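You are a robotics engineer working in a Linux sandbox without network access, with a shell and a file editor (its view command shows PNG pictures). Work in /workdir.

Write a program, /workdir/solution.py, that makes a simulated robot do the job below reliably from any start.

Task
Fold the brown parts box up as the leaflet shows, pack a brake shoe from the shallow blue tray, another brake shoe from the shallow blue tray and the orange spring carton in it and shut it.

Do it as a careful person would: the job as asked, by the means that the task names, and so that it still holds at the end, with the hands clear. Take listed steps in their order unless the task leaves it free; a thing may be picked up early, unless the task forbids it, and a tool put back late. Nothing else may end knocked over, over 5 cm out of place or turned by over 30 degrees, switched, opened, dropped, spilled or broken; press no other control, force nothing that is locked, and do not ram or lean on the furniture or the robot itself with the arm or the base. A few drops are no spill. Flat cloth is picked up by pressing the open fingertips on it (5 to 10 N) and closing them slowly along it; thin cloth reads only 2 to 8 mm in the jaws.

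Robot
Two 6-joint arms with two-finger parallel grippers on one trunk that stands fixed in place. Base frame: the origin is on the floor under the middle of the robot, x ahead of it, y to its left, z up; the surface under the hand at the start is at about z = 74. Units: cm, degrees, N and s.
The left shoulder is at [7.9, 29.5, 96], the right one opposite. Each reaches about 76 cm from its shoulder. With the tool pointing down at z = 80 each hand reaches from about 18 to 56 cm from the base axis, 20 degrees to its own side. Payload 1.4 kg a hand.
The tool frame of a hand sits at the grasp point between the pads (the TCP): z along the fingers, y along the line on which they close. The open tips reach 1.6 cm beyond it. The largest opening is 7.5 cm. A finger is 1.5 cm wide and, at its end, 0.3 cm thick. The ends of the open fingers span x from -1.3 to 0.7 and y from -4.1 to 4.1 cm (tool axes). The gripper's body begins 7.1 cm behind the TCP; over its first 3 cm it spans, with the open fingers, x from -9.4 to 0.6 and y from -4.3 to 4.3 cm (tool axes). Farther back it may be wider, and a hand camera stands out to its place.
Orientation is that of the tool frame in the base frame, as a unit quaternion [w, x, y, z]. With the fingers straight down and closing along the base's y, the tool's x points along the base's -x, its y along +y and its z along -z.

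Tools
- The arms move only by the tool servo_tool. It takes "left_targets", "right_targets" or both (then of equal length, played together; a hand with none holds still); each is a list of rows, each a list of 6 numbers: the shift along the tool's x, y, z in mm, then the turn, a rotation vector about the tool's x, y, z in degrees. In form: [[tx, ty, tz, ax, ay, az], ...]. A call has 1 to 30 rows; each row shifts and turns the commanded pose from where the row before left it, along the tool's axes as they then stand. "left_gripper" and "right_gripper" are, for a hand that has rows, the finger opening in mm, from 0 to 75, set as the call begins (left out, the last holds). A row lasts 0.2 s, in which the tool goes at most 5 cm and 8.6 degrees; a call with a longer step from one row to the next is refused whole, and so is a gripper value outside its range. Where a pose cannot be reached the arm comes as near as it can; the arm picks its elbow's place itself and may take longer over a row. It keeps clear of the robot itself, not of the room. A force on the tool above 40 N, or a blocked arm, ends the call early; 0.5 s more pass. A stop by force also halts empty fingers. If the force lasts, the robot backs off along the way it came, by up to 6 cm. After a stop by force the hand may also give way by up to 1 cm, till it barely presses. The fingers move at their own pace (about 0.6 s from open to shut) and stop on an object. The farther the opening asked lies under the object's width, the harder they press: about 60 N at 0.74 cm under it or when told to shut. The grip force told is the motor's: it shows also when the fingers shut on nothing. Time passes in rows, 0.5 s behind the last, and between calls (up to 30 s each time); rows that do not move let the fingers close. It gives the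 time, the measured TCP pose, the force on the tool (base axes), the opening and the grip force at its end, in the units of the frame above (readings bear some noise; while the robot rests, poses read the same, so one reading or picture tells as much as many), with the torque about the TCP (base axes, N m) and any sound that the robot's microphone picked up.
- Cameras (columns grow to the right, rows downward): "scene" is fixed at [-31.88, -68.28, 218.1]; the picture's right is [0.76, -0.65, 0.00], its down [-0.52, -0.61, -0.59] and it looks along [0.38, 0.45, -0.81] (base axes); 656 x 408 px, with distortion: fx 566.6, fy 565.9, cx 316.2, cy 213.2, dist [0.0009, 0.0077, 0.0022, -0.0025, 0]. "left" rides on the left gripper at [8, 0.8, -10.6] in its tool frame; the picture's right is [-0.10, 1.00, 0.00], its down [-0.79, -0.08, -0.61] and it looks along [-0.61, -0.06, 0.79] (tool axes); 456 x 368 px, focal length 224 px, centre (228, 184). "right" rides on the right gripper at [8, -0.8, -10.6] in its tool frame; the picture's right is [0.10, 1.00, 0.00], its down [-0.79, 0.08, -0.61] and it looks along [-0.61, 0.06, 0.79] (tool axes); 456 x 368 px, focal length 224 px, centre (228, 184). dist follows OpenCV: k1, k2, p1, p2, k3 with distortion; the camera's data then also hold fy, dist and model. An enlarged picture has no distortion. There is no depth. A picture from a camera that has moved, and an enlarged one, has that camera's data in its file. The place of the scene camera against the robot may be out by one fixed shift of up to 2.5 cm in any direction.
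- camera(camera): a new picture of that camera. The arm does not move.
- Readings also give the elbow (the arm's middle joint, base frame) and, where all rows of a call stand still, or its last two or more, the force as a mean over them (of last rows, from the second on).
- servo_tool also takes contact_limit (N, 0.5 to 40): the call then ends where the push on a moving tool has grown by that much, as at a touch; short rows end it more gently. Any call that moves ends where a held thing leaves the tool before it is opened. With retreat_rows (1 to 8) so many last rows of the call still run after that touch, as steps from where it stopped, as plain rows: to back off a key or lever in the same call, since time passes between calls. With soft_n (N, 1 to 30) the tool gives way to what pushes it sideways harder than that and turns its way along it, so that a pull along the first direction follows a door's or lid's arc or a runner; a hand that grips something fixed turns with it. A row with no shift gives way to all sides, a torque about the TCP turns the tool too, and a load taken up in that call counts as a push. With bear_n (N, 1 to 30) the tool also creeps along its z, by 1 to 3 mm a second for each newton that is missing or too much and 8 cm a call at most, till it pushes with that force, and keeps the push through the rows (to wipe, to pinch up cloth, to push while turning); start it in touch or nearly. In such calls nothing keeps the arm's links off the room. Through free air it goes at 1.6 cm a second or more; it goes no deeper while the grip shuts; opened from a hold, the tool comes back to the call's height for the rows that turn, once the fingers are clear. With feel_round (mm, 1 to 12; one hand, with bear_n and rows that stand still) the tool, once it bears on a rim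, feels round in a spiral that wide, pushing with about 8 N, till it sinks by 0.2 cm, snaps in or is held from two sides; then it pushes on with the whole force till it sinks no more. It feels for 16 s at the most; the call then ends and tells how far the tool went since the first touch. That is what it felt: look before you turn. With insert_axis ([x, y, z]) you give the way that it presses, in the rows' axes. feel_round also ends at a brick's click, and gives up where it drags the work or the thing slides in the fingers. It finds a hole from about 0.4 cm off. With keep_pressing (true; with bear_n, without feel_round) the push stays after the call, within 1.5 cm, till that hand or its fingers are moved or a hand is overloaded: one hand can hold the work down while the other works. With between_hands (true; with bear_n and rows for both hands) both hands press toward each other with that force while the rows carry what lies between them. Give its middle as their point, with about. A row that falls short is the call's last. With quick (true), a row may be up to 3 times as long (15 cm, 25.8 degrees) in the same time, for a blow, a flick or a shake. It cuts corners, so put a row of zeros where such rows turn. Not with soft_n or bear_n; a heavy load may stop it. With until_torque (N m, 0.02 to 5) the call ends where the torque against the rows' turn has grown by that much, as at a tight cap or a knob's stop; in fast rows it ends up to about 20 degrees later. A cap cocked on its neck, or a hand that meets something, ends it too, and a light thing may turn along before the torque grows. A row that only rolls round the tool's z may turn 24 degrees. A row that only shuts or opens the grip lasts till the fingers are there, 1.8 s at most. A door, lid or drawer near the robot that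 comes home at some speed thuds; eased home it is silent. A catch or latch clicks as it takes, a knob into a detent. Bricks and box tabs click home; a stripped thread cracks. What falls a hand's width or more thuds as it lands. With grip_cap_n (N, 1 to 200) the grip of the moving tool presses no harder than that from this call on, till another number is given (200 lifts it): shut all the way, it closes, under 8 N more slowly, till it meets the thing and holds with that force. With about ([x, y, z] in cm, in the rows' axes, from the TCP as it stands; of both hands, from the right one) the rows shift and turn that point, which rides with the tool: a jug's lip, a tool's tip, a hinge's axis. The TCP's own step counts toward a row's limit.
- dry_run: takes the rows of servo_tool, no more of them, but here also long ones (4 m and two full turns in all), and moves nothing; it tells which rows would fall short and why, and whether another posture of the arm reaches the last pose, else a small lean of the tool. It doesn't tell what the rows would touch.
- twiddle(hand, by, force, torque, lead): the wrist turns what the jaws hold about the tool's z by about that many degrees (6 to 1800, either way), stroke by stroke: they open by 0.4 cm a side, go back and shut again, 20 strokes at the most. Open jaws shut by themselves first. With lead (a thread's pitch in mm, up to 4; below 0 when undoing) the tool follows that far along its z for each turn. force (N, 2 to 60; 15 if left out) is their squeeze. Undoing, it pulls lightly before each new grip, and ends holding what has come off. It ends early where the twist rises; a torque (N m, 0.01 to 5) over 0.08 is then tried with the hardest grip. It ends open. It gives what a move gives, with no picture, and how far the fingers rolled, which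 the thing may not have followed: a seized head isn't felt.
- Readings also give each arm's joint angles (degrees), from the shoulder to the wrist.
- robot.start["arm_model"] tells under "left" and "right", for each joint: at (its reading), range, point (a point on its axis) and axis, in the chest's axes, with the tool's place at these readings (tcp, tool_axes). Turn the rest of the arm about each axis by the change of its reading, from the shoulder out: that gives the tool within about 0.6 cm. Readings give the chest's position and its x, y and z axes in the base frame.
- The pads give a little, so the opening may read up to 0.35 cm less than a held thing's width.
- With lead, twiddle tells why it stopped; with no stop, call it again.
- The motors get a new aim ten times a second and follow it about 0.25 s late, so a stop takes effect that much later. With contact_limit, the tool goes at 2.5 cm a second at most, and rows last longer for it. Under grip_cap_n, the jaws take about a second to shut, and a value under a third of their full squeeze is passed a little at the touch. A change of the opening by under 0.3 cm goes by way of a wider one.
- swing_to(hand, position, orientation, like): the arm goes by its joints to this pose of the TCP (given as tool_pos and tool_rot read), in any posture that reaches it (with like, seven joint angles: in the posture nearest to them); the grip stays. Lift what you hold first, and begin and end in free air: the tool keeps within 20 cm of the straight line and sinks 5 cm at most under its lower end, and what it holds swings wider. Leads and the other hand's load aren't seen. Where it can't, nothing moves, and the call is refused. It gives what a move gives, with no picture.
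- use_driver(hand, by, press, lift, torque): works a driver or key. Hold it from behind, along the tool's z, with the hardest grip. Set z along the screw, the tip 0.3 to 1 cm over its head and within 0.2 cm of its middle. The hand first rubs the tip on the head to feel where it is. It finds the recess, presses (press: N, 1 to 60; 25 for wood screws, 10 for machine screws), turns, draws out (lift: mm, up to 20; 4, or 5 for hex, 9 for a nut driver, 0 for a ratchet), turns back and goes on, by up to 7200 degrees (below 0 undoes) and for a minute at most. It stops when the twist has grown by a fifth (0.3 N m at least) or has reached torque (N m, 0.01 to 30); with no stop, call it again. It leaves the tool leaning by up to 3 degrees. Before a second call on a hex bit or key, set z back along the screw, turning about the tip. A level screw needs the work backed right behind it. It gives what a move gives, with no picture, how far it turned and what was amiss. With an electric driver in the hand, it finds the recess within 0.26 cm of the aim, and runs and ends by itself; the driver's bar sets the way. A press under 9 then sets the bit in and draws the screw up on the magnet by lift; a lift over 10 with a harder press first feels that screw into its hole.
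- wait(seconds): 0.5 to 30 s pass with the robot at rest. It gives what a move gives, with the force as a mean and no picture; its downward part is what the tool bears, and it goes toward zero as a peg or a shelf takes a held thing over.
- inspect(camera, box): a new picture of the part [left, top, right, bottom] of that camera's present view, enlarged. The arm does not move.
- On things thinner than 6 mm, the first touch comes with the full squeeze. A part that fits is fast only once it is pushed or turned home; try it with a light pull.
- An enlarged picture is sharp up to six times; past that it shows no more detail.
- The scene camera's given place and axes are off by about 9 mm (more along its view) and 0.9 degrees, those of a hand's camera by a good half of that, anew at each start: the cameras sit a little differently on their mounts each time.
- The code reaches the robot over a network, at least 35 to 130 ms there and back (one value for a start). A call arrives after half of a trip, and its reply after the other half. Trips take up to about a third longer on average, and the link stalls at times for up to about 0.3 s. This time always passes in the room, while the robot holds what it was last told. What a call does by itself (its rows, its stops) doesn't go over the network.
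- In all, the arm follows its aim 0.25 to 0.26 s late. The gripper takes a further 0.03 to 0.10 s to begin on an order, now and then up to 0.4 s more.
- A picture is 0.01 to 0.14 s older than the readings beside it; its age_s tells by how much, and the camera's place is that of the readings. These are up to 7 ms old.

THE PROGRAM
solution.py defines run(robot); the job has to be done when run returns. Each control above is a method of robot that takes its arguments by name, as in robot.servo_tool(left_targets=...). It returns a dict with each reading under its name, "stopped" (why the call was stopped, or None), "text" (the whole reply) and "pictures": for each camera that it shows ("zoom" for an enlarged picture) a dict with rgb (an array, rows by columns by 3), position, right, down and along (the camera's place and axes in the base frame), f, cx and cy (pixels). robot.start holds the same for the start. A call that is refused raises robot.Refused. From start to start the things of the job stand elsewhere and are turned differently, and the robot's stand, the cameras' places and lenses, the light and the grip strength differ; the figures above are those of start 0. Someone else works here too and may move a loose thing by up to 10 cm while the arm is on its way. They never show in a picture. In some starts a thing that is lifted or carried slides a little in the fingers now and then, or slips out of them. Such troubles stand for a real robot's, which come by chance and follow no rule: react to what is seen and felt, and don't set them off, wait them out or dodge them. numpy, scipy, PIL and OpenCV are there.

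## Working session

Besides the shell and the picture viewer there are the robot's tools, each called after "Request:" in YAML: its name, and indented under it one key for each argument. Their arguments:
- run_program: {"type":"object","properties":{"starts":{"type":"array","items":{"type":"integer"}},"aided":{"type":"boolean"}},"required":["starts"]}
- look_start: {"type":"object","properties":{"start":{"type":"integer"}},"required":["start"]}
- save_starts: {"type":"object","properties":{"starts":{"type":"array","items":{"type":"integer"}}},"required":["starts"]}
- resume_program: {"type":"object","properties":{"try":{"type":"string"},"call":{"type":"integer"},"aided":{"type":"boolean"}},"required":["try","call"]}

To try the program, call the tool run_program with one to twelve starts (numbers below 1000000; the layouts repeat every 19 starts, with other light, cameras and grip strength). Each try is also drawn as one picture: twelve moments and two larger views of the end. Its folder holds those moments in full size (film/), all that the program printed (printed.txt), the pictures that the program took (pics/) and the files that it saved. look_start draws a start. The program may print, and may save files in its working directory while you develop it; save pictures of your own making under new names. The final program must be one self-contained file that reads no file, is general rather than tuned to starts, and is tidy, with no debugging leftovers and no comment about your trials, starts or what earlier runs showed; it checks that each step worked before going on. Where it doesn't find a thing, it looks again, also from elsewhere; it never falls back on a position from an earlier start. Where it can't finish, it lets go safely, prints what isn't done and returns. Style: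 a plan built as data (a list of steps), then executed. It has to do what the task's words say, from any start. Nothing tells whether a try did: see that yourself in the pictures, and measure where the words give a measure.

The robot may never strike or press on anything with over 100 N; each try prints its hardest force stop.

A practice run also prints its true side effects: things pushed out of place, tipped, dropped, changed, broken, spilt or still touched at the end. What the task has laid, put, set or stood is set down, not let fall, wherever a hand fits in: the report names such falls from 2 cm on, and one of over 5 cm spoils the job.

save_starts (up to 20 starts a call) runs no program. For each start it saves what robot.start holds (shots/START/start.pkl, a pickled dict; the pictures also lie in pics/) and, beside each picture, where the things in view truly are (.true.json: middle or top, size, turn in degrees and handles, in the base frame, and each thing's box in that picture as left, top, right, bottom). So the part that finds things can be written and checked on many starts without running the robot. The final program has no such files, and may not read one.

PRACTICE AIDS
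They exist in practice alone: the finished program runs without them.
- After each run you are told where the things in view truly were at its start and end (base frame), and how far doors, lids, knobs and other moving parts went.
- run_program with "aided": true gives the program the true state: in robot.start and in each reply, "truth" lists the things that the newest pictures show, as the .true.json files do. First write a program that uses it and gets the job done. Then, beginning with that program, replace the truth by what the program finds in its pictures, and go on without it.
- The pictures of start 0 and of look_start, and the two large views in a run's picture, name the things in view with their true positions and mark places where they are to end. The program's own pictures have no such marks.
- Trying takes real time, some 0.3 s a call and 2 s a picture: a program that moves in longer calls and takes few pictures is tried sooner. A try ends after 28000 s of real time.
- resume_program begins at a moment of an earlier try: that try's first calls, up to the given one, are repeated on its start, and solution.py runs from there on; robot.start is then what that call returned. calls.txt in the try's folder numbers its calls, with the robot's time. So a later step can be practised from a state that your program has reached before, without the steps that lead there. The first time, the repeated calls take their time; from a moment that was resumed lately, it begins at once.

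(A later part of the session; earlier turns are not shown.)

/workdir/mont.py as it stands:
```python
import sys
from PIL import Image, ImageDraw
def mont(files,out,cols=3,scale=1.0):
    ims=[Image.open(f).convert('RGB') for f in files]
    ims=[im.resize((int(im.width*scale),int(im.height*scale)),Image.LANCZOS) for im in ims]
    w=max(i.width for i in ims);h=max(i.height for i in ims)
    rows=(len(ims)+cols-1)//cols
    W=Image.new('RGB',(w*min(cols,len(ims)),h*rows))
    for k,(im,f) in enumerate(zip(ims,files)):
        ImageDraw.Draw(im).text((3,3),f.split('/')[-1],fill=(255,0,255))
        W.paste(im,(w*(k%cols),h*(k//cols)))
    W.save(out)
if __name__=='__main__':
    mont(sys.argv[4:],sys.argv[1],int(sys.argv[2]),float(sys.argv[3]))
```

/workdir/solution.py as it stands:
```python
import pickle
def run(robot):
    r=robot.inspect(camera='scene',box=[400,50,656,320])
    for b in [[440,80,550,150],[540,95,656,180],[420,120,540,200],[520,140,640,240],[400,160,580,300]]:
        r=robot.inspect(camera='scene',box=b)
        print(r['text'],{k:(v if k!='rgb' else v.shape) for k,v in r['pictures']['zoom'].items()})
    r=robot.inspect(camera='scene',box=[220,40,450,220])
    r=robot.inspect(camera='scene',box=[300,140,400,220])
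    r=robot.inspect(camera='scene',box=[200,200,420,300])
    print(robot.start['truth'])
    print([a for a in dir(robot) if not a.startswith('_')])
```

View /workdir/v/a.png

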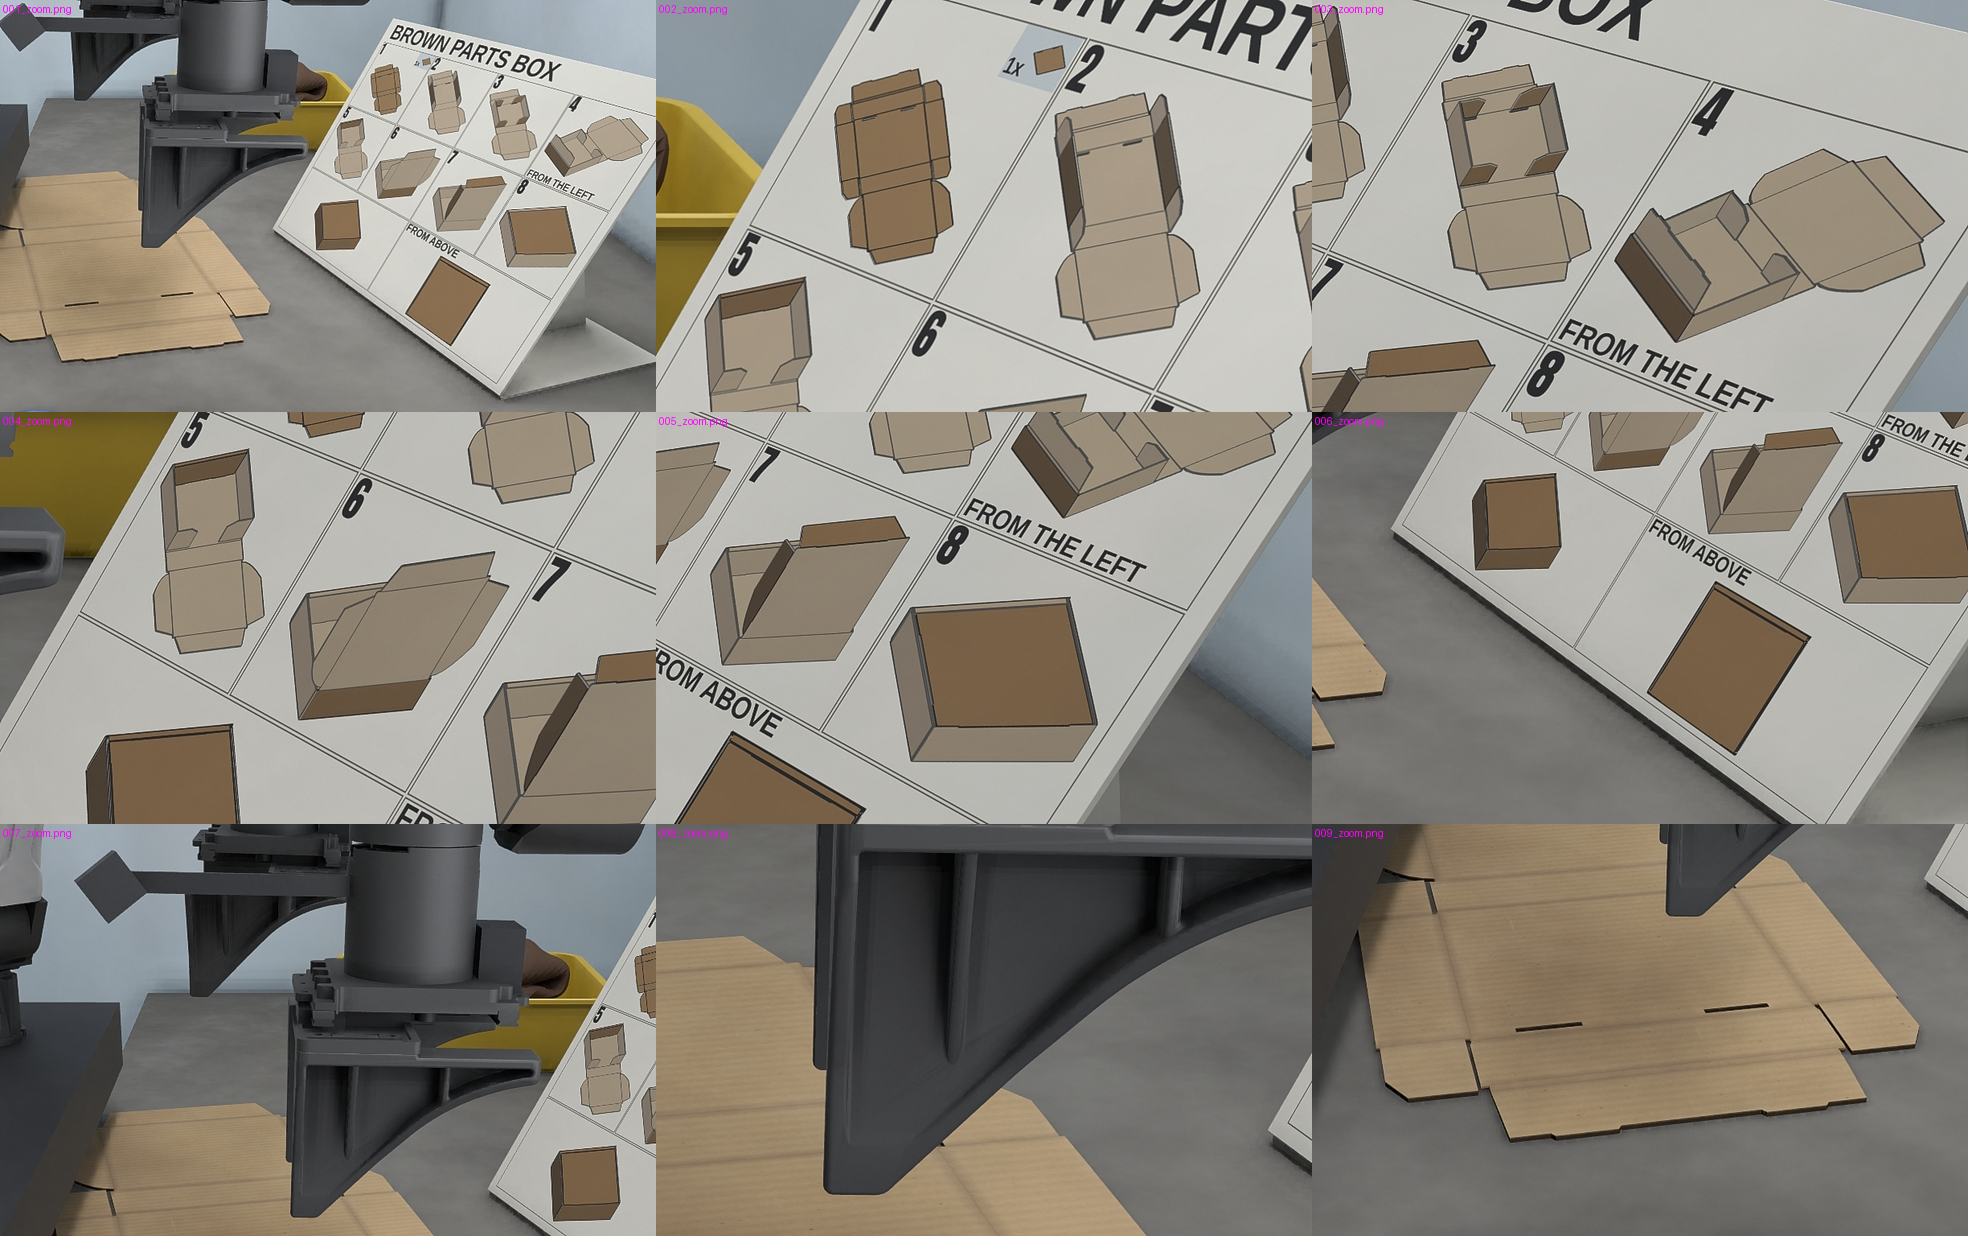

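```bash
cd /workdir; pip list 2>/dev/null | head -50; which gcc g++ cc; mkdir -p src exp; cat > src/kin.py <<'E'
import math
import numpy as np
import cv2
from scipy.spatial.transform import Rotation
from scipy import ndimage, optimize

UP = np.array([0.0, 0.0, 1.0])


def unit(v):
    v = np.asarray(v, float)
    return v / np.linalg.norm(v)


def rot(axis, degrees):
    return Rotation.from_rotvec(unit(axis) * math.radians(degrees)).as_matrix()


def rotvec(matrix):
    return Rotation.from_matrix(matrix).as_rotvec()


def from_rotvec(vector):
    return Rotation.from_rotvec(vector).as_matrix()


def from_quat(q):
    return Rotation.from_quat([q[1], q[2], q[3], q[0]]).as_matrix()


def to_quat(matrix):
    x, y, z, w = Rotation.from_matrix(matrix).as_quat()
    return [w, x, y, z]


def axes_from(z, x):
    """Tool axes with the fingers along z and the camera side as near to x as can be."""
    z = unit(z)
    x = unit(np.asarray(x, float) - z * np.dot(x, z))
    return np.column_stack([x, np.cross(z, x), z])


LIMITS = np.array([[-148, 173], [-88, 118], [2, 175], [-88, 88], [2, 178], [-118, 118]], float)


def ik(side, p, R):
    """joint angles (deg) and margin; side +1 left, -1 right"""
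    base = np.array([6.0, 30.0 * side, 96.0])
    W = p - 4.40 * R[:, 0] - 16.62 * R[:, 2] - base
    yaw = math.atan2(W[1], W[0])
    r = np.array([math.cos(yaw), math.sin(yaw), 0]); n = np.array([-r[1], r[0], 0])
    z = R[:, 2]
    pitch = math.atan2(z @ r, z[2]) % (2 * math.pi)
    a = r * math.sin(pitch) + UP * math.cos(pitch)
    b = r * math.cos(pitch) - UP * math.sin(pitch)
    out = math.asin(np.clip(z @ n, -1, 1))
    roll = math.atan2(R[:, 0] @ np.cross(z, b), R[:, 0] @ b)
    J = W - 7.41 * a
    h, v = J @ r - 2.0, J[2]
    d = math.hypot(h, v)
    L1, L2, off = 26.4, 25.224, math.atan2(6, 24.5)
    c = (d * d - L1 * L1 - L2 * L2) / (2 * L1 * L2)
    e = math.acos(np.clip(c, -1, 1))
    q1 = math.atan2(h, v) - math.atan2(L2 * math.sin(e), L1 + L2 * math.cos(e))
    q2 = e + off
    q3 = pitch - q1 - q2
    q = np.degrees([-side * yaw, q1, q2, q3, math.pi / 2 + side * out, -side * roll])
    margin = min((q - LIMITS[:, 0]).min(), (LIMITS[:, 1] - q).min(), (L1 + L2 - d) * 5)
    return q, margin
E
python3 -c "
exec(open('src/kin.py').read())
import pickle
for i in [0,3,7]:
  d=pickle.load(open(f'shots/{i}/start.pkl','rb'))
  for h,s in (('left',1),('right',-1)):
    m=d['arm_model'][h]
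    print(np.round(ik(s,np.array(m['tcp'])+[0,0,96],np.array(m['tool_axes']).T)[0],2),m['at'])
    print(np.round(from_quat(d[h+'_tool_rot']).T,4).tolist(),m['tool_axes'])
"
```

```text
[14.65 11.47 89.69 78.92 89.57 14.69] [14.64, 11.47, 0.0, 89.69, 78.92, 89.57, 14.68]
[[-1.0, 0.0, 0.004], [-0.0, 1.0, -0.006], [-0.004, -0.006, -1.0]] [[-1.0, -0.0007, 0.0033], [-0.0007, 1.0, -0.0069], [-0.0033, -0.0069, -1.0]]
[30.97 15.62 92.86 70.83 89.59 30.93] [30.96, 15.63, 0.0, 92.86, 70.83, 89.59, 30.92]
[[-1.0, 0.0, -0.008], [-0.0, 0.9999, 0.012], [0.008, 0.012, -0.9999]] [[-1.0, -0.0007, -0.0065], [-0.0008, 0.9999, 0.0123], [0.0065, 0.0123, -0.9999]]
[36.19 24.74 80.37 74.53 89.7  36.04] [36.19, 24.74, 0.0, 80.39, 74.52, 89.7, 36.03]
[[-1.0, 0.004, -0.002], [0.004, 1.0, -0.008], [0.002, -0.008, -1.0]] [[-1.0, 0.0027, -0.0019], [0.0027, 1.0, -0.0078], [0.0018, -0.0078, -1.0]]
[ 9.95  5.64 89.21 85.02 89.71  9.94] [9.94, 5.63, 0.0, 89.23, 85.01, 89.71, 9.94]
[[-1.0, 0.0, -0.002], [-0.0, 1.0, 0.006], [0.002, 0.006, -1.0]] [[-1.0, -0.0001, -0.0013], [-0.0001, 1.0, 0.0053], [0.0013, 0.0053, -1.0]]
[21.43 21.55 85.37 73.39 89.79 21.47] [21.42, 21.56, 0.0, 85.36, 73.39, 89.79, 21.46]
[[-1.0, 0.0, 0.008], [-0.0, 1.0, -0.002], [-0.008, -0.002, -1.0]] [[-1.0, -0.0006, 0.0064], [-0.0006, 1.0, -0.0015], [-0.0064, -0.0015, -1.0]]
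[-33.45  24.64  80.83  73.83  90.72 -33.3 ] [-33.45, 24.64, 0.0, 80.84, 73.83, 90.72, -33.3]
[[-1.0, 0.004, -0.004], [0.004, 0.9998, -0.018], [0.004, -0.018, -0.9998]] [[-1.0, 0.0026, -0.0032], [0.0027, 0.9998, -0.0172], [0.0032, -0.0172, -0.9998]]which: no gcc in (/usr/local/sbin:/usr/local/bin:/usr/sbin:/usr/bin:/sbin:/bin)
which: no g++ in (/usr/local/sbin:/usr/local/bin:/usr/sbin:/usr/bin:/sbin:/bin)
which: no cc in (/usr/local/sbin:/usr/local/bin:/usr/sbin:/usr/bin:/sbin:/bin)
```

```bash
cd /workdir; cat > exp/t_ik.py <<'E'
exec(open('src/kin.py').read())
import pickle
d=pickle.load(open('shots/0/start.pkl','rb'))
def fk_model(m,q):
    q7=list(q[:2])+[0]+list(q[2:])
    R=np.eye(3);t=np.zeros(3)
    for a,p,at,qq in zip(m['axis'],m['point'],m['at'],q7):
        if not any(a): continue
        r=rot(a,qq-at); p=np.array(p)
        t=t+R@(p-r@p); R=R@r
    return R@np.array(m['tcp'])+t+[0,0,96], R@np.array(m['tool_axes']).T
rng=np.random.default_rng(0)
for h,s in (('left',1),('right',-1)):
    for k in range(4):
        q=rng.uniform([-60,0,30,-30,30,-100],[60,50,110,60,150,100])
        p,R=fk_model(d['arm_model'][h],q)
        print(np.round(q,1),np.round(ik(s,p,R)[0]-q,2))
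E
python3 exp/t_ik.py
cat > src/rob0.py <<'E'

import pickle
class Rig:
    def __init__(self, robot):
        self.robot = robot
        self.last = robot.start
        self.cmd = {h: self.pose(h) for h in ('left', 'right')}
        self.log = []
    def pose(self, h):
        return np.array(self.last[h + '_tool_pos'], float), from_quat(self.last[h + '_tool_rot'])
    def rows(self, h, poses):
        p, R = self.cmd[h]
        out = []
        for q, S in poses:
            out.append([*(R.T @ (q - p) * 10), *np.degrees(rotvec(R.T @ S))])
            p, R = q, S
        self.cmd[h] = (p, R)
        return [[float(x) for x in r] for r in out]
    def go(self, left=None, right=None, step=3.0, turn=7.0, lg=None, rg=None, quiet=False, **kw):
        goal = {h: g for h, g in (('left', left), ('right', right)) if g is not None}
        goal = {h: (g if isinstance(g, list) else [g]) for h, g in goal.items()}
        path = {h: [] for h in goal}
        cur = {h: self.cmd[h] for h in goal}
        for k in range(max(len(g) for g in goal.values())):
            nxt = {h: g[min(k, len(g) - 1)] for h, g in goal.items()}
            nxt = {h: (np.asarray(p, float), cur[h][1] if R is None else R) for h, (p, R) in nxt.items()}
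            n = max(1, *[math.ceil(max(np.linalg.norm(nxt[h][0] - cur[h][0]) / step, np.degrees(np.linalg.norm(rotvec(cur[h][1].T @ nxt[h][1]))) / turn)) for h in goal])
            for h in goal:
                w = rotvec(cur[h][1].T @ nxt[h][1])
                path[h] += [(cur[h][0] + (nxt[h][0] - cur[h][0]) * (i + 1) / n, cur[h][1] @ from_rotvec(w * (i + 1) / n)) for i in range(n)]
            cur = nxt
        N = len(next(iter(path.values())))
        for s in range(0, N, 30):
            args = {h + '_targets': self.rows(h, path[h][s:s + 30]) for h in goal}
            if lg is not None: args['left_gripper'] = lg
            if rg is not None: args['right_gripper'] = rg
            self.last = r = self.robot.servo_tool(**args, **kw)
            if r['stopped']: break
        if not quiet:
            for h in goal:
                p, R = self.pose(h)
                print('t=%.1f' % r['time'], h, 'cmd', np.round(self.cmd[h][0], 2), 'err', np.round(p - self.cmd[h][0], 2), np.round(np.degrees(rotvec(R @ self.cmd[h][1].T)), 1), 'F', r[h + '_wrist_force'], 'open', r[h+'_opening'], 'stop', r['stopped'], r.get('sound'))
        return r
    def pic(self, cam, tag='', box=None):
        r = self.robot.camera(camera=cam) if box is None else self.robot.inspect(camera=cam, box=box)
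        self.log.append(dict(tag=tag, cam=cam, pic=list(r['pictures'].values())[0], truth=r.get('truth'), read={k: v for k, v in self.last.items() if k not in ('pictures', 'truth')}, cmd=dict(self.cmd)))
        return r
    def save(self):
        pickle.dump(self.log, open('log.pkl', 'wb'))
DOWN = axes_from([0, 0, -1], [-1, 0, 0])
E
cat > exp/e1.py <<'E'
import time
def run(robot):
    g=Rig(robot)
    t=time.time()
    r=g.go(left=([25,62,110],rot(UP,50)@DOWN),right=([30,-40,105],DOWN))
    print(r['text']); print({k:v for k,v in r.items() if k not in('pictures','text','truth')}, r['pictures'].keys(), len(r.get('truth') or []),time.time()-t)
    r=g.pic('scene'); print(r.keys(), r['text'])
    g.pic('scene',box=[100,130,400,310])
    for x in (100,195,290):
        for y in (140,190,240):
            g.pic('scene',box=[x,y,x+110,y+68])
    for y in (140,190,240):
        g.pic('scene',box=[425,y,535,y+68])
    for i in range(4):
        r=g.go(left=g.cmd['left'])
    look=lambda yaw,t:rot(UP,yaw)@rot([0,1,0],t)@DOWN
    for p,yaw,t in [([33,45,110],0,0),([33,20,112],0,0),([36,20,100],0,15),([33,20,100],-90,0),([33,20,100],60,0),([33,20,90],0,0),([33,20,80],0,0)]:
        print(ik(1,np.array(p),look(yaw,t)))
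        r=g.go(left=(p,look(yaw,t)))
        print(r['left_joint angles'])
        g.pic('left'); g.pic('scene')
    g.go(left=g.cmd['left'],lg=0); g.go(left=g.cmd['left'])
    g.pic('left')
    g.pic('left',box=[150,100,300,220])
    g.save()
E
cat > mk.sh <<'E'
#!/bin/bash
cat "$@" > solution.py; python3 -m py_compile solution.py
E
chmod +x mk.sh; ./mk.sh src/kin.py src/rob0.py exp/e1.py
```

```text
[ 16.4  13.5  33.3 -28.5 127.6  82.6] [-0.01  0.05 -0.08  0.04 -0.    0.02]
[ 12.8  36.5  73.5  54.2 127.9 -99.5] [ 0.01  0.01  0.   -0.01  0.    0.01]
[ 42.9   1.7  88.4 -14.2 133.6   8.3] [-0.01  0.02 -0.03  0.01 -0.01  0.01]
[-24.   21.1  32.3 -18.8 110.5  29.4] [-0.    0.04 -0.07  0.03 -0.    0.01]
[ 13.8  19.2 109.8  58.3 112.3  30.1] [ 0. -0. -0. -0. -0.  0.]
[ 22.6  19.4  40.8  34.9  93.  -38. ] [-0.   -0.02  0.03 -0.01 -0.01  0.  ]
[ -1.7  44.5 104.7   2.2  98.6 -35.6] [-0.    0.   -0.   -0.   -0.01 -0.  ]
[11.3 16.9 61.3 50.1 57.3 24.6] [ 0.01 -0.01  0.01 -0.    0.    0.01]
```

Request:
run_program:
  starts: [7]
  aided: true

```text
start 7: the program ran to its end; ended at 30 s after 44 calls; force stops 1, the hardest at 40 N; side effects: none; picture: runs/003_start7/film.png
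truly, at the start (base frame, cm): brown parts box middle [30.8, 20.2, 74.1], turned 7.0 degrees; brake shoe middle [37.7, -17.6, 75.4], turned -86.0 degrees; brown parts box inside top [30.8, 20.4, 74.3], turned 7.0 degrees; brake shoe middle [47.1, -16.2, 75.4], turned -79.0 degrees; orange spring carton middle [28.4, -18.9, 75.4], turned -86.0 degrees; green t-shirt middle [30.5, -53.3, 79.3], its own corners (two of the hem, then the upper outer ends) [[37.1, -52.4, 74.6], [35.9, -49.8, 74.5], [39.2, -53.5, 74.5], [32.7, -42.7, 79.8]], the middle of its top edge [27.3, -49.6, 84.7], 11% lying open; large white tub middle [43.5, -54.0, 78.2], turned -90.0 degrees; brown parts box front wall middle [32.4, 8.6, 74.1], turned to -0.0 degrees (shut 90.0, open 0.0); brown parts box right side middle [43.0, 21.8, 74.1], turned to 0.0 degrees (shut 90.0, open 0.0); brown parts box right front ear middle [44.5, 10.2, 74.1], turned to -0.0 degrees (shut 90.0, open 0.0); brown parts box wall top middle [32.8, 5.7, 74.1], turned to -0.0 degrees (shut 90.0, open 0.0); brown parts box inner wall middle [33.1, 2.9, 74.1], turned to -0.0 degrees (shut 90.0, open 0.0); red t-shirt middle [54.3, -53.4, 79.3], its own corners (two of the hem, then the upper outer ends) [[53.4, -46.9, 74.6], [50.8, -48.1, 74.5], [54.5, -44.8, 74.5], [43.7, -51.3, 79.8]], the middle of its top edge [50.6, -56.7, 84.7], 11% lying open; brown parts box back wall middle [29.3, 31.9, 74.1], turned to -0.0 degrees (shut 90.0, open 0.0); brown parts box left side middle [18.7, 18.6, 74.1], turned to 0.0 degrees (shut 90.0, open 0.0); brown parts box right back ear middle [41.4, 33.4, 74.1], turned to 0.0 degrees (shut 90.0, open 0.0)
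truly, at the end (base frame, cm): brown parts box middle [30.9, 20.2, 74.1], turned 7.0 degrees; brake shoe middle [37.7, -17.6, 75.4], turned -86.0 degrees; brown parts box inside top [30.8, 20.4, 74.3], turned 7.0 degrees; brake shoe middle [47.1, -16.2, 75.4], turned -79.0 degrees; orange spring carton middle [28.4, -18.9, 75.4], turned -86.0 degrees; brown parts box left side middle [18.7, 18.7, 74.2], turned to 0.0 degrees (shut 90.0, open 0.0); brown parts box front wall middle [32.4, 8.6, 74.2], turned to 0.0 degrees (shut 90.0, open 0.0); brown parts box back wall middle [29.3, 31.9, 74.2], turned to 0.0 degrees (shut 90.0, open 0.0); brown parts box right side middle [43.0, 21.8, 74.2], turned to 0.0 degrees (shut 90.0, open 0.0); brown parts box wall top middle [32.8, 5.8, 74.2], turned to -0.0 degrees (shut 90.0, open 0.0); brown parts box left front ear middle [20.3, 7.0, 74.2], turned to 0.0 degrees (shut 90.0, open 0.0); brown parts box left back ear middle [17.2, 30.2, 74.2], turned to 0.0 degrees (shut 90.0, open 0.0); brown parts box inner wall middle [33.1, 2.9, 74.2], turned to -0.0 degrees (shut 90.0, open 0.0); brown parts box right front ear middle [44.5, 10.2, 74.2], turned to 0.0 degrees (shut 90.0, open 0.0); brown parts box right back ear middle [41.4, 33.4, 74.2], turned to 0.0 degrees (shut 90.0, open 0.0); green t-shirt middle [30.5, -53.3, 79.3], its own corners (two of the hem, then the upper outer ends) [[37.1, -52.4, 74.6], [35.9, -49.8, 74.5], [39.2, -53.5, 74.5], [32.7, -42.7, 79.8]], the middle of its top edge [27.3, -49.6, 84.7], 11% lying open
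truly, parts that move: brown parts box front wall turns from 90 (shut) to 0 (open) degrees: -0 at the start, -0 to -0 on the way, 0 at the end; brown parts box right side turns from 90 (shut) to 0 (open) degrees: 0 at the start, 0 to 0 on the way, 0 at the end; brown parts box right front ear turns from 90 (shut) to 0 (open) degrees: -0 at the start, -0 to -0 on the way, 0 at the end; brown parts box wall top turns from 90 (shut) to 0 (open) degrees: -0 at the start, -0 to -0 on the way, -0 at the end; brown parts box inner wall turns from 90 (shut) to 0 (open) degrees: -0 at the start, -0 to -0 on the way, -0 at the end; brown parts box back wall turns from 90 (shut) to 0 (open) degrees: -0 at the start, -0 to -0 on the way, 0 at the end; brown parts box left side turns from 90 (shut) to 0 (open) degrees: 0 at the start, 0 to 0 on the way, 0 at the end; brown parts box right back ear turns from 90 (shut) to 0 (open) degrees: 0 at the start, 0 to 0 on the way, 0 at the end
] F [-1.1, -0.1, -0.1] open 7.49 stop None None
(array([-25.53413299,  27.68999945,  40.55455858, 111.75544197,
        90.        , -25.53413299]), np.float64(-23.755441972252612))
t=10.1 left cmd [ 33.  45. 110.] err [ -2.36 -22.06  -6.79] [  0.    0.  -22.1] F [-0.7, 0.8, -2.2] open 7.49 stop None None
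[16.9, 7.2, 0.0, 85.1, 87.7, 90.0, -5.3]
(array([ 17.6651862 ,  26.55366267,  36.60817838, 116.83815895,
        90.        ,  17.6651862 ]), np.float64(-28.83815895496663))
t=11.6 left cmd [ 33.  20. 112.] err [-3.6  -0.4  -8.74] [ -0.1  -0.2 -22.3] F [4.7, -0.6, 2.6] open 7.49 stop None None
[23.7, 6.9, 0.0, 85.2, 87.7, 89.9, 1.3]
(array([ 14.5415972 ,  34.15818039,  59.92143866, 100.46054517,
        86.2740072 ,  14.06609904]), np.float64(-12.46054516838278))
t=13.4 left cmd [ 36.  20. 100.] err [-4.1  -1.58 -8.53] [  0.2  -0.1 -22.4] F [-2.4, 0.3, -0.6] open 7.49 stop None None
[23.8, 27.6, 0.0, 89.5, 77.8, 89.8, 1.4]
(array([ 28.07248694,   7.49662561,  92.04527237,  80.45810202,
        90.        , -61.92751306]), np.float64(7.54189797513267))
t=17.0 left cmd [ 33.  20. 100.] err [-3.57 -0.5  -8.76] [  0.2  -0.3 -22. ] F [3.4, -2.8, 0.7] open 7.49 stop None None
[33.9, -0.2, 0.0, 120.4, 59.6, 90.2, -78.1]
(array([11.96777424,  5.84116097, 93.90246574, 80.25637329, 90.        ,
       71.96777424]), np.float64(7.743626713454887))
t=22.3 left cmd [ 33.  20. 100.] err [-3.58 -0.59 -8.77] [  0.   -0.3 -22.7] F [1.2, -1.0, -0.2] open 7.49 stop None None
[16.5, 3.7, 0.0, 116.3, 59.6, 90.0, 53.7]
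(array([ 17.6651862 ,  15.05955265, 105.91166239,  59.02878496,
        90.        ,  17.6651862 ]), np.float64(28.97121504034589))
t=25.0 left cmd [33. 20. 90.] err [-3.5  -0.49 -8.58] [ -0.2  -0.9 -22.1] F [1.0, -0.4, 0.3] open 7.49 stop None None
[23.8, 17.6, 0.0, 124.5, 37.0, 90.0, 1.7]
(array([ 17.6651862 ,  25.36894772, 117.24645172,  37.38460057,
        90.        ,  17.6651862 ]), np.float64(50.61539943379059))
t=26.7 left cmd [33. 20. 80.] err [-3.49 -0.57 -4.04] [ -0.3  -0.8 -22.1] F [-0.6, -0.2, 0.8] open 7.49 stop stopped in row 4 (left hand): the force on the tool passed its limit at 40 N (the readings are from after the stop); the commanded pose is now the measured one None
[23.8, 26.7, 0.0, 127.8, 24.6, 89.9, 1.7]
t=28.4 left cmd [33. 20. 80.] err [-3.47 -0.6  -4.05] [ -0.3  -0.8 -22. ] F [-0.1, 0.5, 0.5] open 0.02 stop None None
t=29.3 left cmd [33. 20. 80.] err [-3.47 -0.6  -4.05] [ -0.3  -0.8 -22. ] F [-0.3, 0.3, 0.5] open 0.02 stop None None
```

```bash
cd /workdir; head -c 5000 runs/003_start7/printed.txt; ls runs/003_start7/pics | grep png | tr '\n' ' '; python3 mont.py v/a.png 3 1 $(ls runs/003_start7/pics/*zoom.png | head -13)
```

```text
t=2.6 left cmd [ 25.  62. 110.] err [  4.87 -20.43  -6.94] [  0.2  -0.1 -22.6] F [-1.2, -0.3, 0.0] open 7.49 stop None None
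t=2.6 right cmd [ 30. -40. 105.] err [ 1.48 -4.93 -4.25] [-0.5 -0.  -0. ] F [0.8, -0.4, -0.6] open 7.51 stop None None
time: 2.6
left_tool_pos: [29.87, 41.57, 103.06]
left_tool_rot: [0.001, -0.237, 0.972, 0.001]
left_wrist_force: [-1.2, -0.3, 0.0]
left_moment: [-0.02, 0.01, 0.01]
left_opening: 7.49
left_grip_force: 0.1
left_joint angles: [-26.0, 9.0, 0.0, 83.2, 87.6, 90.1, 1.3]
left_elbow: [11.4, 32.73, 122.4]
left hand out of reach, approached as far as the arm can: row 10 (row 10: joint 4 at its end (1 is at the shoulder); short by 1.8 cm and 2.0 degrees)
right_tool_pos: [31.48, -44.93, 100.75]
right_tool_rot: [0.0, 0.0, 1.0, -0.004]
right_wrist_force: [0.8, -0.4, -0.6]
right_moment: [0.0, 0.0, 0.03]
right_opening: 7.51
right_grip_force: 0.0
right_joint angles: [-26.4, 13.8, 0.0, 82.7, 83.3, 90.4, -26.4]
right_elbow: [13.25, -33.88, 121.7]
left joints allow a turn about the tool's z of: [120.0, -120.0]
right joints allow a turn about the tool's z of: [150.0, -90.0]
chest position: [-0.0, -0.01, 95.98]
chest axes: [[1.0, 0.0, 0.0], [0.0, 1.0, 0.0], [0.0, 0.0, 1.0]]
{'stopped': None, 'time': 2.6, 'left_tool_pos': [29.87, 41.57, 103.06], 'left_tool_rot': [0.001, -0.237, 0.972, 0.001], 'left_wrist_force': [-1.2, -0.3, 0.0], 'left_moment': [-0.02, 0.01, 0.01], 'left_opening': 7.49, 'left_grip_force': 0.1, 'left_joint angles': [-26.0, 9.0, 0.0, 83.2, 87.6, 90.1, 1.3], 'left_elbow': [11.4, 32.73, 122.4], 'left hand out of reach, approached as far as the arm can': 'row 10 (row 10: joint 4 at its end (1 is at the shoulder); short by 1.8 cm and 2.0 degrees)', 'right_tool_pos': [31.48, -44.93, 100.75], 'right_tool_rot': [0.0, 0.0, 1.0, -0.004], 'right_wrist_force': [0.8, -0.4, -0.6], 'right_moment': [0.0, 0.0, 0.03], 'right_opening': 7.51, 'right_grip_force': 0.0, 'right_joint angles':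 [-26.4, 13.8, 0.0, 82.7, 83.3, 90.4, -26.4], 'right_elbow': [13.25, -33.88, 121.7], "left joints allow a turn about the tool's z of": [120.0, -120.0], "right joints allow a turn about the tool's z of": [150.0, -90.0], 'chest position': [-0.0, -0.01, 95.98], 'chest axes': [[1.0, 0.0, 0.0], [0.0, 1.0, 0.0], [0.0, 0.0, 1.0]]} dict_keys([]) 16 2.26023530960083
dict_keys(['stopped', 'text', 'taken', 'truth', 'pictures']) taken
t=5.3 left cmd [ 25.  62. 110.] err [  4.84 -20.4   -6.93] [  0.   -0.1 -22.5] F [-1.3, -0.5, -0.5] open 7.49 stop None None
t=6.2 left cmd [ 25.  62. 110.] err [  4.84 -20.4   -6.93] [  0.   -0.1 -22.5] F [-1.3, -0.5, -0.5] open 7.49 stop None None
t=7.0 left cmd [ 25.  62. 110.] err [  4.84 -20.4   -6.92] [  0.   -0.1 -22.5] F [-0.4, -0.9, -0.1] open 7.49 stop None None
t=7.8 left cmd [ 25.  62. 110.] err [  4.85 -20.4   -6.92] [  0.   -0.1 -22.5] F [-1.1, -0.1, -0.1] open 7.49 stop None None
(array([-25.53413299,  27.68999945,  40.55455858, 111.75544197,
        90.        , -25.53413299]), np.float64(-23.755441972252612))
t=10.1 left cmd [ 33.  45. 110.] err [ -2.36 -22.06  -6.79] [  0.    0.  -22.1] F [-0.7, 0.8, -2.2] open 7.49 stop None None
[16.9, 7.2, 0.0, 85.1, 87.7, 90.0, -5.3]
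(array([ 17.6651862 ,  26.55366267,  36.60817838, 116.83815895,
        90.        ,  17.6651862 ]), np.float64(-28.83815895496663))
t=11.6 left cmd [ 33.  20. 112.] err [-3.6  -0.4  -8.74] [ -0.1  -0.2 -22.3] F [4.7, -0.6, 2.6] open 7.49 stop None None
[23.7, 6.9, 0.0, 85.2, 87.7, 89.9, 1.3]
(array([ 14.5415972 ,  34.15818039,  59.92143866, 100.46054517,
        86.2740072 ,  14.06609904]), np.float64(-12.46054516838278))
t=13.4 left cmd [ 36.  20. 100.] err [-4.1  -1.58 -8.53] [  0.2  -0.1 -22.4] F [-2.4, 0.3, -0.6] open 7.49 stop None None
[23.8, 27.6, 0.0, 89.5, 77.8, 89.8, 1.4]
(array([ 28.07248694,   7.49662561,  92.04527237,  80.45810202,
        90.        , -61.92751306]), np.float64(7.54189797513267))
t=17.0 left cmd [ 33.  20. 100.] err [-3.57 -0.5  -8.76] [  0.2  -0.3 -22. ] F [3.4, -2.8, 0.7] open 7.49 stop None None
[33.9, -0.2, 0.0, 120.4, 59.6, 90.2, -78.1]
(array([11.96777424,  5.84116097, 93.90246574, 80.25637329, 90.        ,
       71.96777424]), np.float64(7.743626713454887))
t=22.3 left cmd [ 33.  20. 100.] err [-3.58 -0.59 -8.77] [  0.   -0.3 -22.7] F [1.2, -1.0, -0.2] open 7.49 stop None None
[16.5, 3.7, 0.0, 116.3, 59.6, 90.0, 53.7]
(array([ 17.6651862 ,  15.05955265, 105.91166239,  59.02878496,
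        90.        ,  17.6651862 ]), np.float64(28.97121504034589))
t=25.0 left cmd [33. 20. 90.] err [-3.5  -0.49 -8.58] [ -0.2  -0.9 -22.1] F [1.0, -0.4, 0.3] open 7.49 stop None None
[23.8, 17.6, 0.0, 124.5, 37.0, 90.0, 1.7]
(array([ 17.6651862 ,  25.36894772, 117.24645172,  37.38460057,
        90.        ,  17.6651862 ]), np.float64(50.61539943379059))
t=26.7 left cmd [33. 20. 80.] err [-3.49 -0.57 -4.04] [ -0.3  -0.8 -22.1] F [-0.6, -0.2, 0.8] open 7.49 stop stopped in row 4 (left hand): the force on the tool passed its limit at 40 N (the readings are from after the stop); the commanded po000_left.png 000_right.png 000_scene.png 002_scene.png 003_zoom.png 004_zoom.png 005_zoom.png 006_zoom.png 007_zoom.png 008_zoom.png 009_zoom.png 010_zoom.png 011_zoom.png 012_zoom.png 013_zoom.png 014_zoom.png 015_zoom.png 022_left.png 023_scene.png 025_left.png 026_scene.png 028_left.png 029_scene.png 031_left.png 032_scene.png 035_left.png 036_scene.png 038_left.png 039_scene.png 041_left.png 042_scene.png 045_left.png 046_zoom.png 
```

View /workdir/v/a.png

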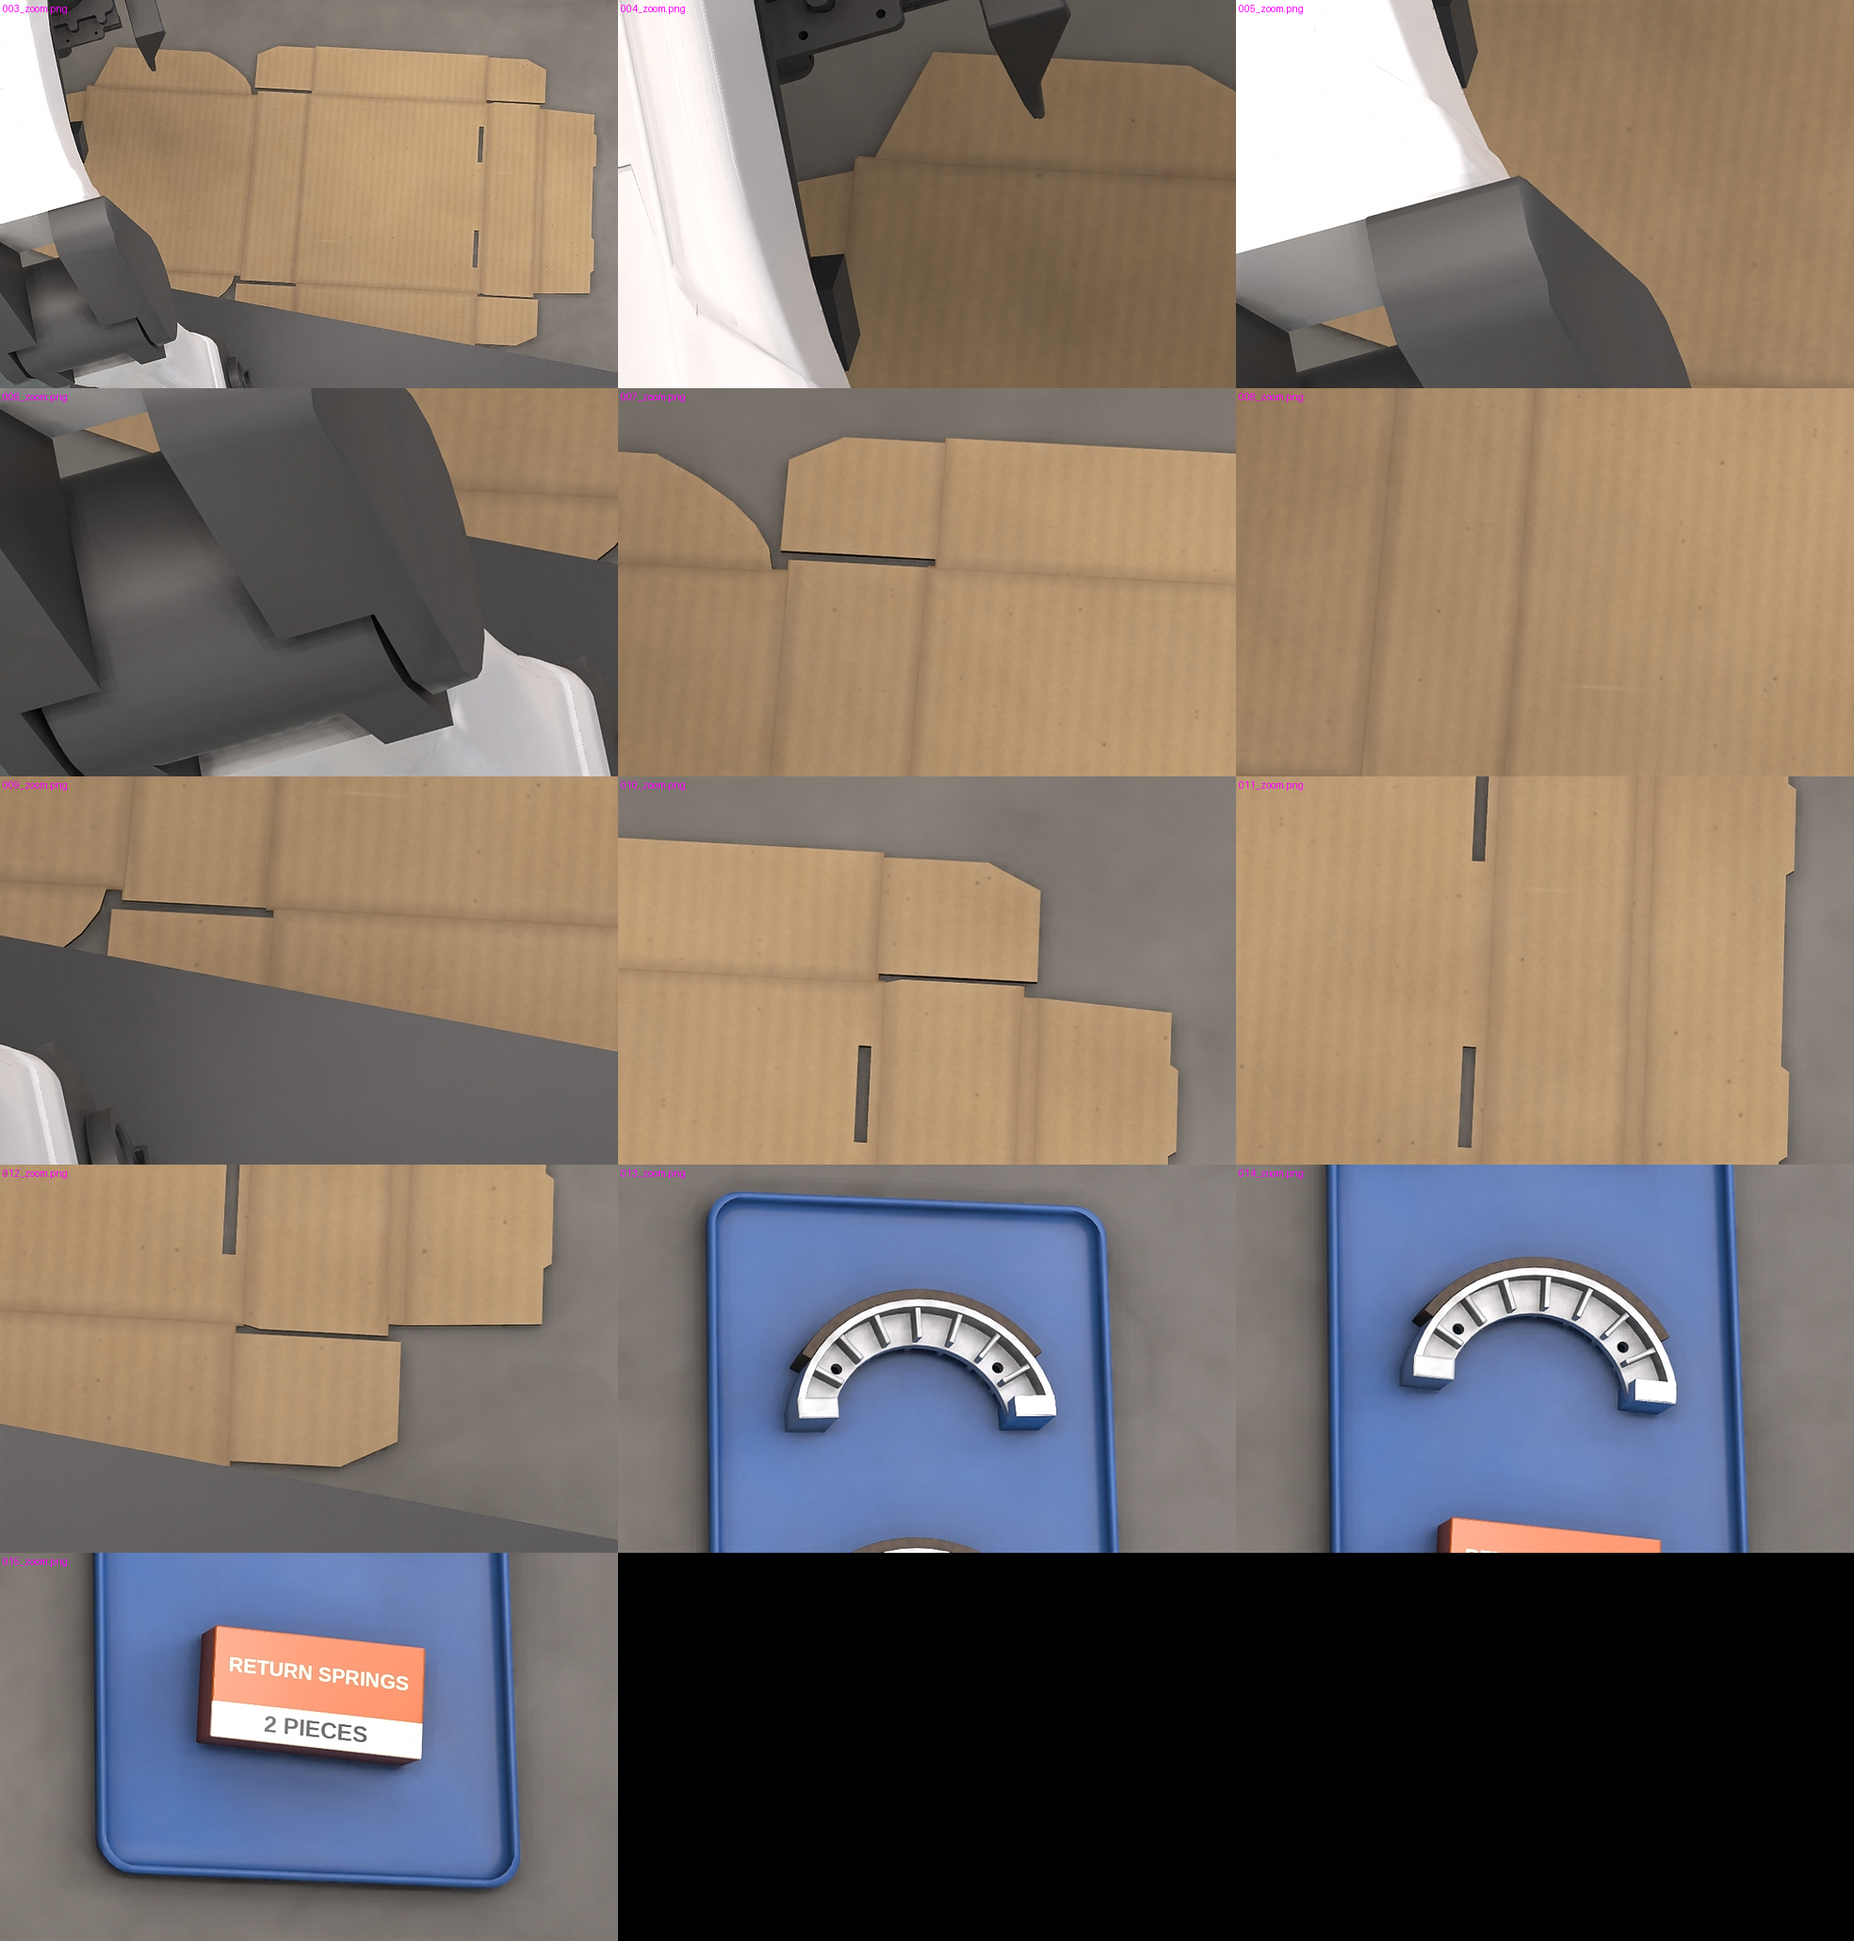

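```bash
cd /workdir; cat > exp/geo.py <<'E'
import json,numpy as np,pickle,collections
acc=collections.defaultdict(list)
sets=[]
for i in range(19):
    T={}
    for c in ['scene','left','right']:
        for x in json.load(open(f'shots/{i}/pics/000_{c}.true.json'))['things']: T[x['name']]=x
    sets.append(T)
for T in sets:
    P='brown parts box '
    if P+'back wall' not in T or P+'inner wall' not in T: continue
    c=np.array(T['brown parts box']['centre'][:2])
    v=np.array(T[P+'back wall']['centre'][:2])-T[P+'inner wall']['handles'][0][:2]; v/=np.linalg.norm(v); u=np.array([v[1],-v[0]])
    for n,x in T.items():
        if 'pivot' in x:
            for k in('pivot','centre','handles'):
                if k in x:
                    p=np.array(x[k]).ravel()[:2]-c
                    acc[n[16:],k].append([p@u,p@v])
for k in sorted(acc): print(k,np.round(np.mean(acc[k],0),2),np.round(np.std(acc[k],0),2),len(acc[k]))
E
python3 exp/geo.py; ls runs/003_start7;  python3 mont.py v/a.png 3 1 runs/003_start7/pics/0{22,25,28,31,35,38,41,45}_left.png runs/003_start7/pics/046_zoom.png runs/003_start7/pics/0{32,36,42}_scene.png
```

```text
('back wall', 'centre') [ 0.02 11.75] [0.03 0.04] 19
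('back wall', 'pivot') [0.01 9.16] [0.04 0.04] 19
('front wall', 'centre') [  0.02 -11.71] [0.04 0.03] 19
('front wall', 'pivot') [ 0.02 -9.14] [0.03 0.04] 19
('inner wall', 'centre') [  0.02 -17.44] [0.03 0.03] 19
('inner wall', 'handles') [  0.02 -19.16] [0.03 0.04] 19
('inner wall', 'pivot') [ 1.000e-02 -1.493e+01] [0.03 0.04] 19
('left back ear', 'centre') [-12.17  11.69] [0.04 0.04] 17
('left back ear', 'handles') [-11.15  13.88] [0.05 0.04] 17
('left back ear', 'pivot') [-12.26   8.83] [0.04 0.03] 17
('left front ear', 'centre') [-12.19 -11.73] [0.03 0.04] 14
('left front ear', 'handles') [-11.16 -14.02] [0.04 0.04] 14
('left front ear', 'pivot') [-12.25  -8.81] [0.03 0.04] 14
('left lid wing', 'centre') [-11.24  23.25] [0. 0.] 1
('left lid wing', 'handles') [-12.76  24.41] [0. 0.] 1
('left lid wing', 'pivot') [-9.25 22.86] [0. 0.] 1
('left side', 'centre') [-1.221e+01  1.000e-02] [0.03 0.04] 19
('left side', 'pivot') [-9.62 -0.  ] [0.03 0.04] 19
('lid', 'centre') [-2.000e-02  2.293e+01] [0.05 0.03] 6
('lid', 'pivot') [-1.000e-02  1.426e+01] [0.02 0.06] 6
('right back ear', 'centre') [12.22 11.69] [0.04 0.05] 14
('right back ear', 'handles') [11.8  13.87] [0.04 0.04] 14
('right back ear', 'pivot') [12.3   8.83] [0.03 0.05] 14
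('right front ear', 'centre') [ 12.22 -11.74] [0.04 0.05] 16
('right front ear', 'handles') [ 11.8  -14.01] [0.05 0.04] 16
('right front ear', 'pivot') [12.29 -8.8 ] [0.03 0.03] 16
('right side', 'centre') [12.23  0.  ] [0.04 0.03] 19
('right side', 'pivot') [9.68 0.02] [0.03 0.05] 19
('wall top', 'centre') [  0.03 -14.61] [0.04 0.04] 19
('wall top', 'pivot') [  0.02 -14.26] [0.03 0.04] 19
calls.txt
film
film.png
log.pkl
pics
printed.txt
solution.py
```

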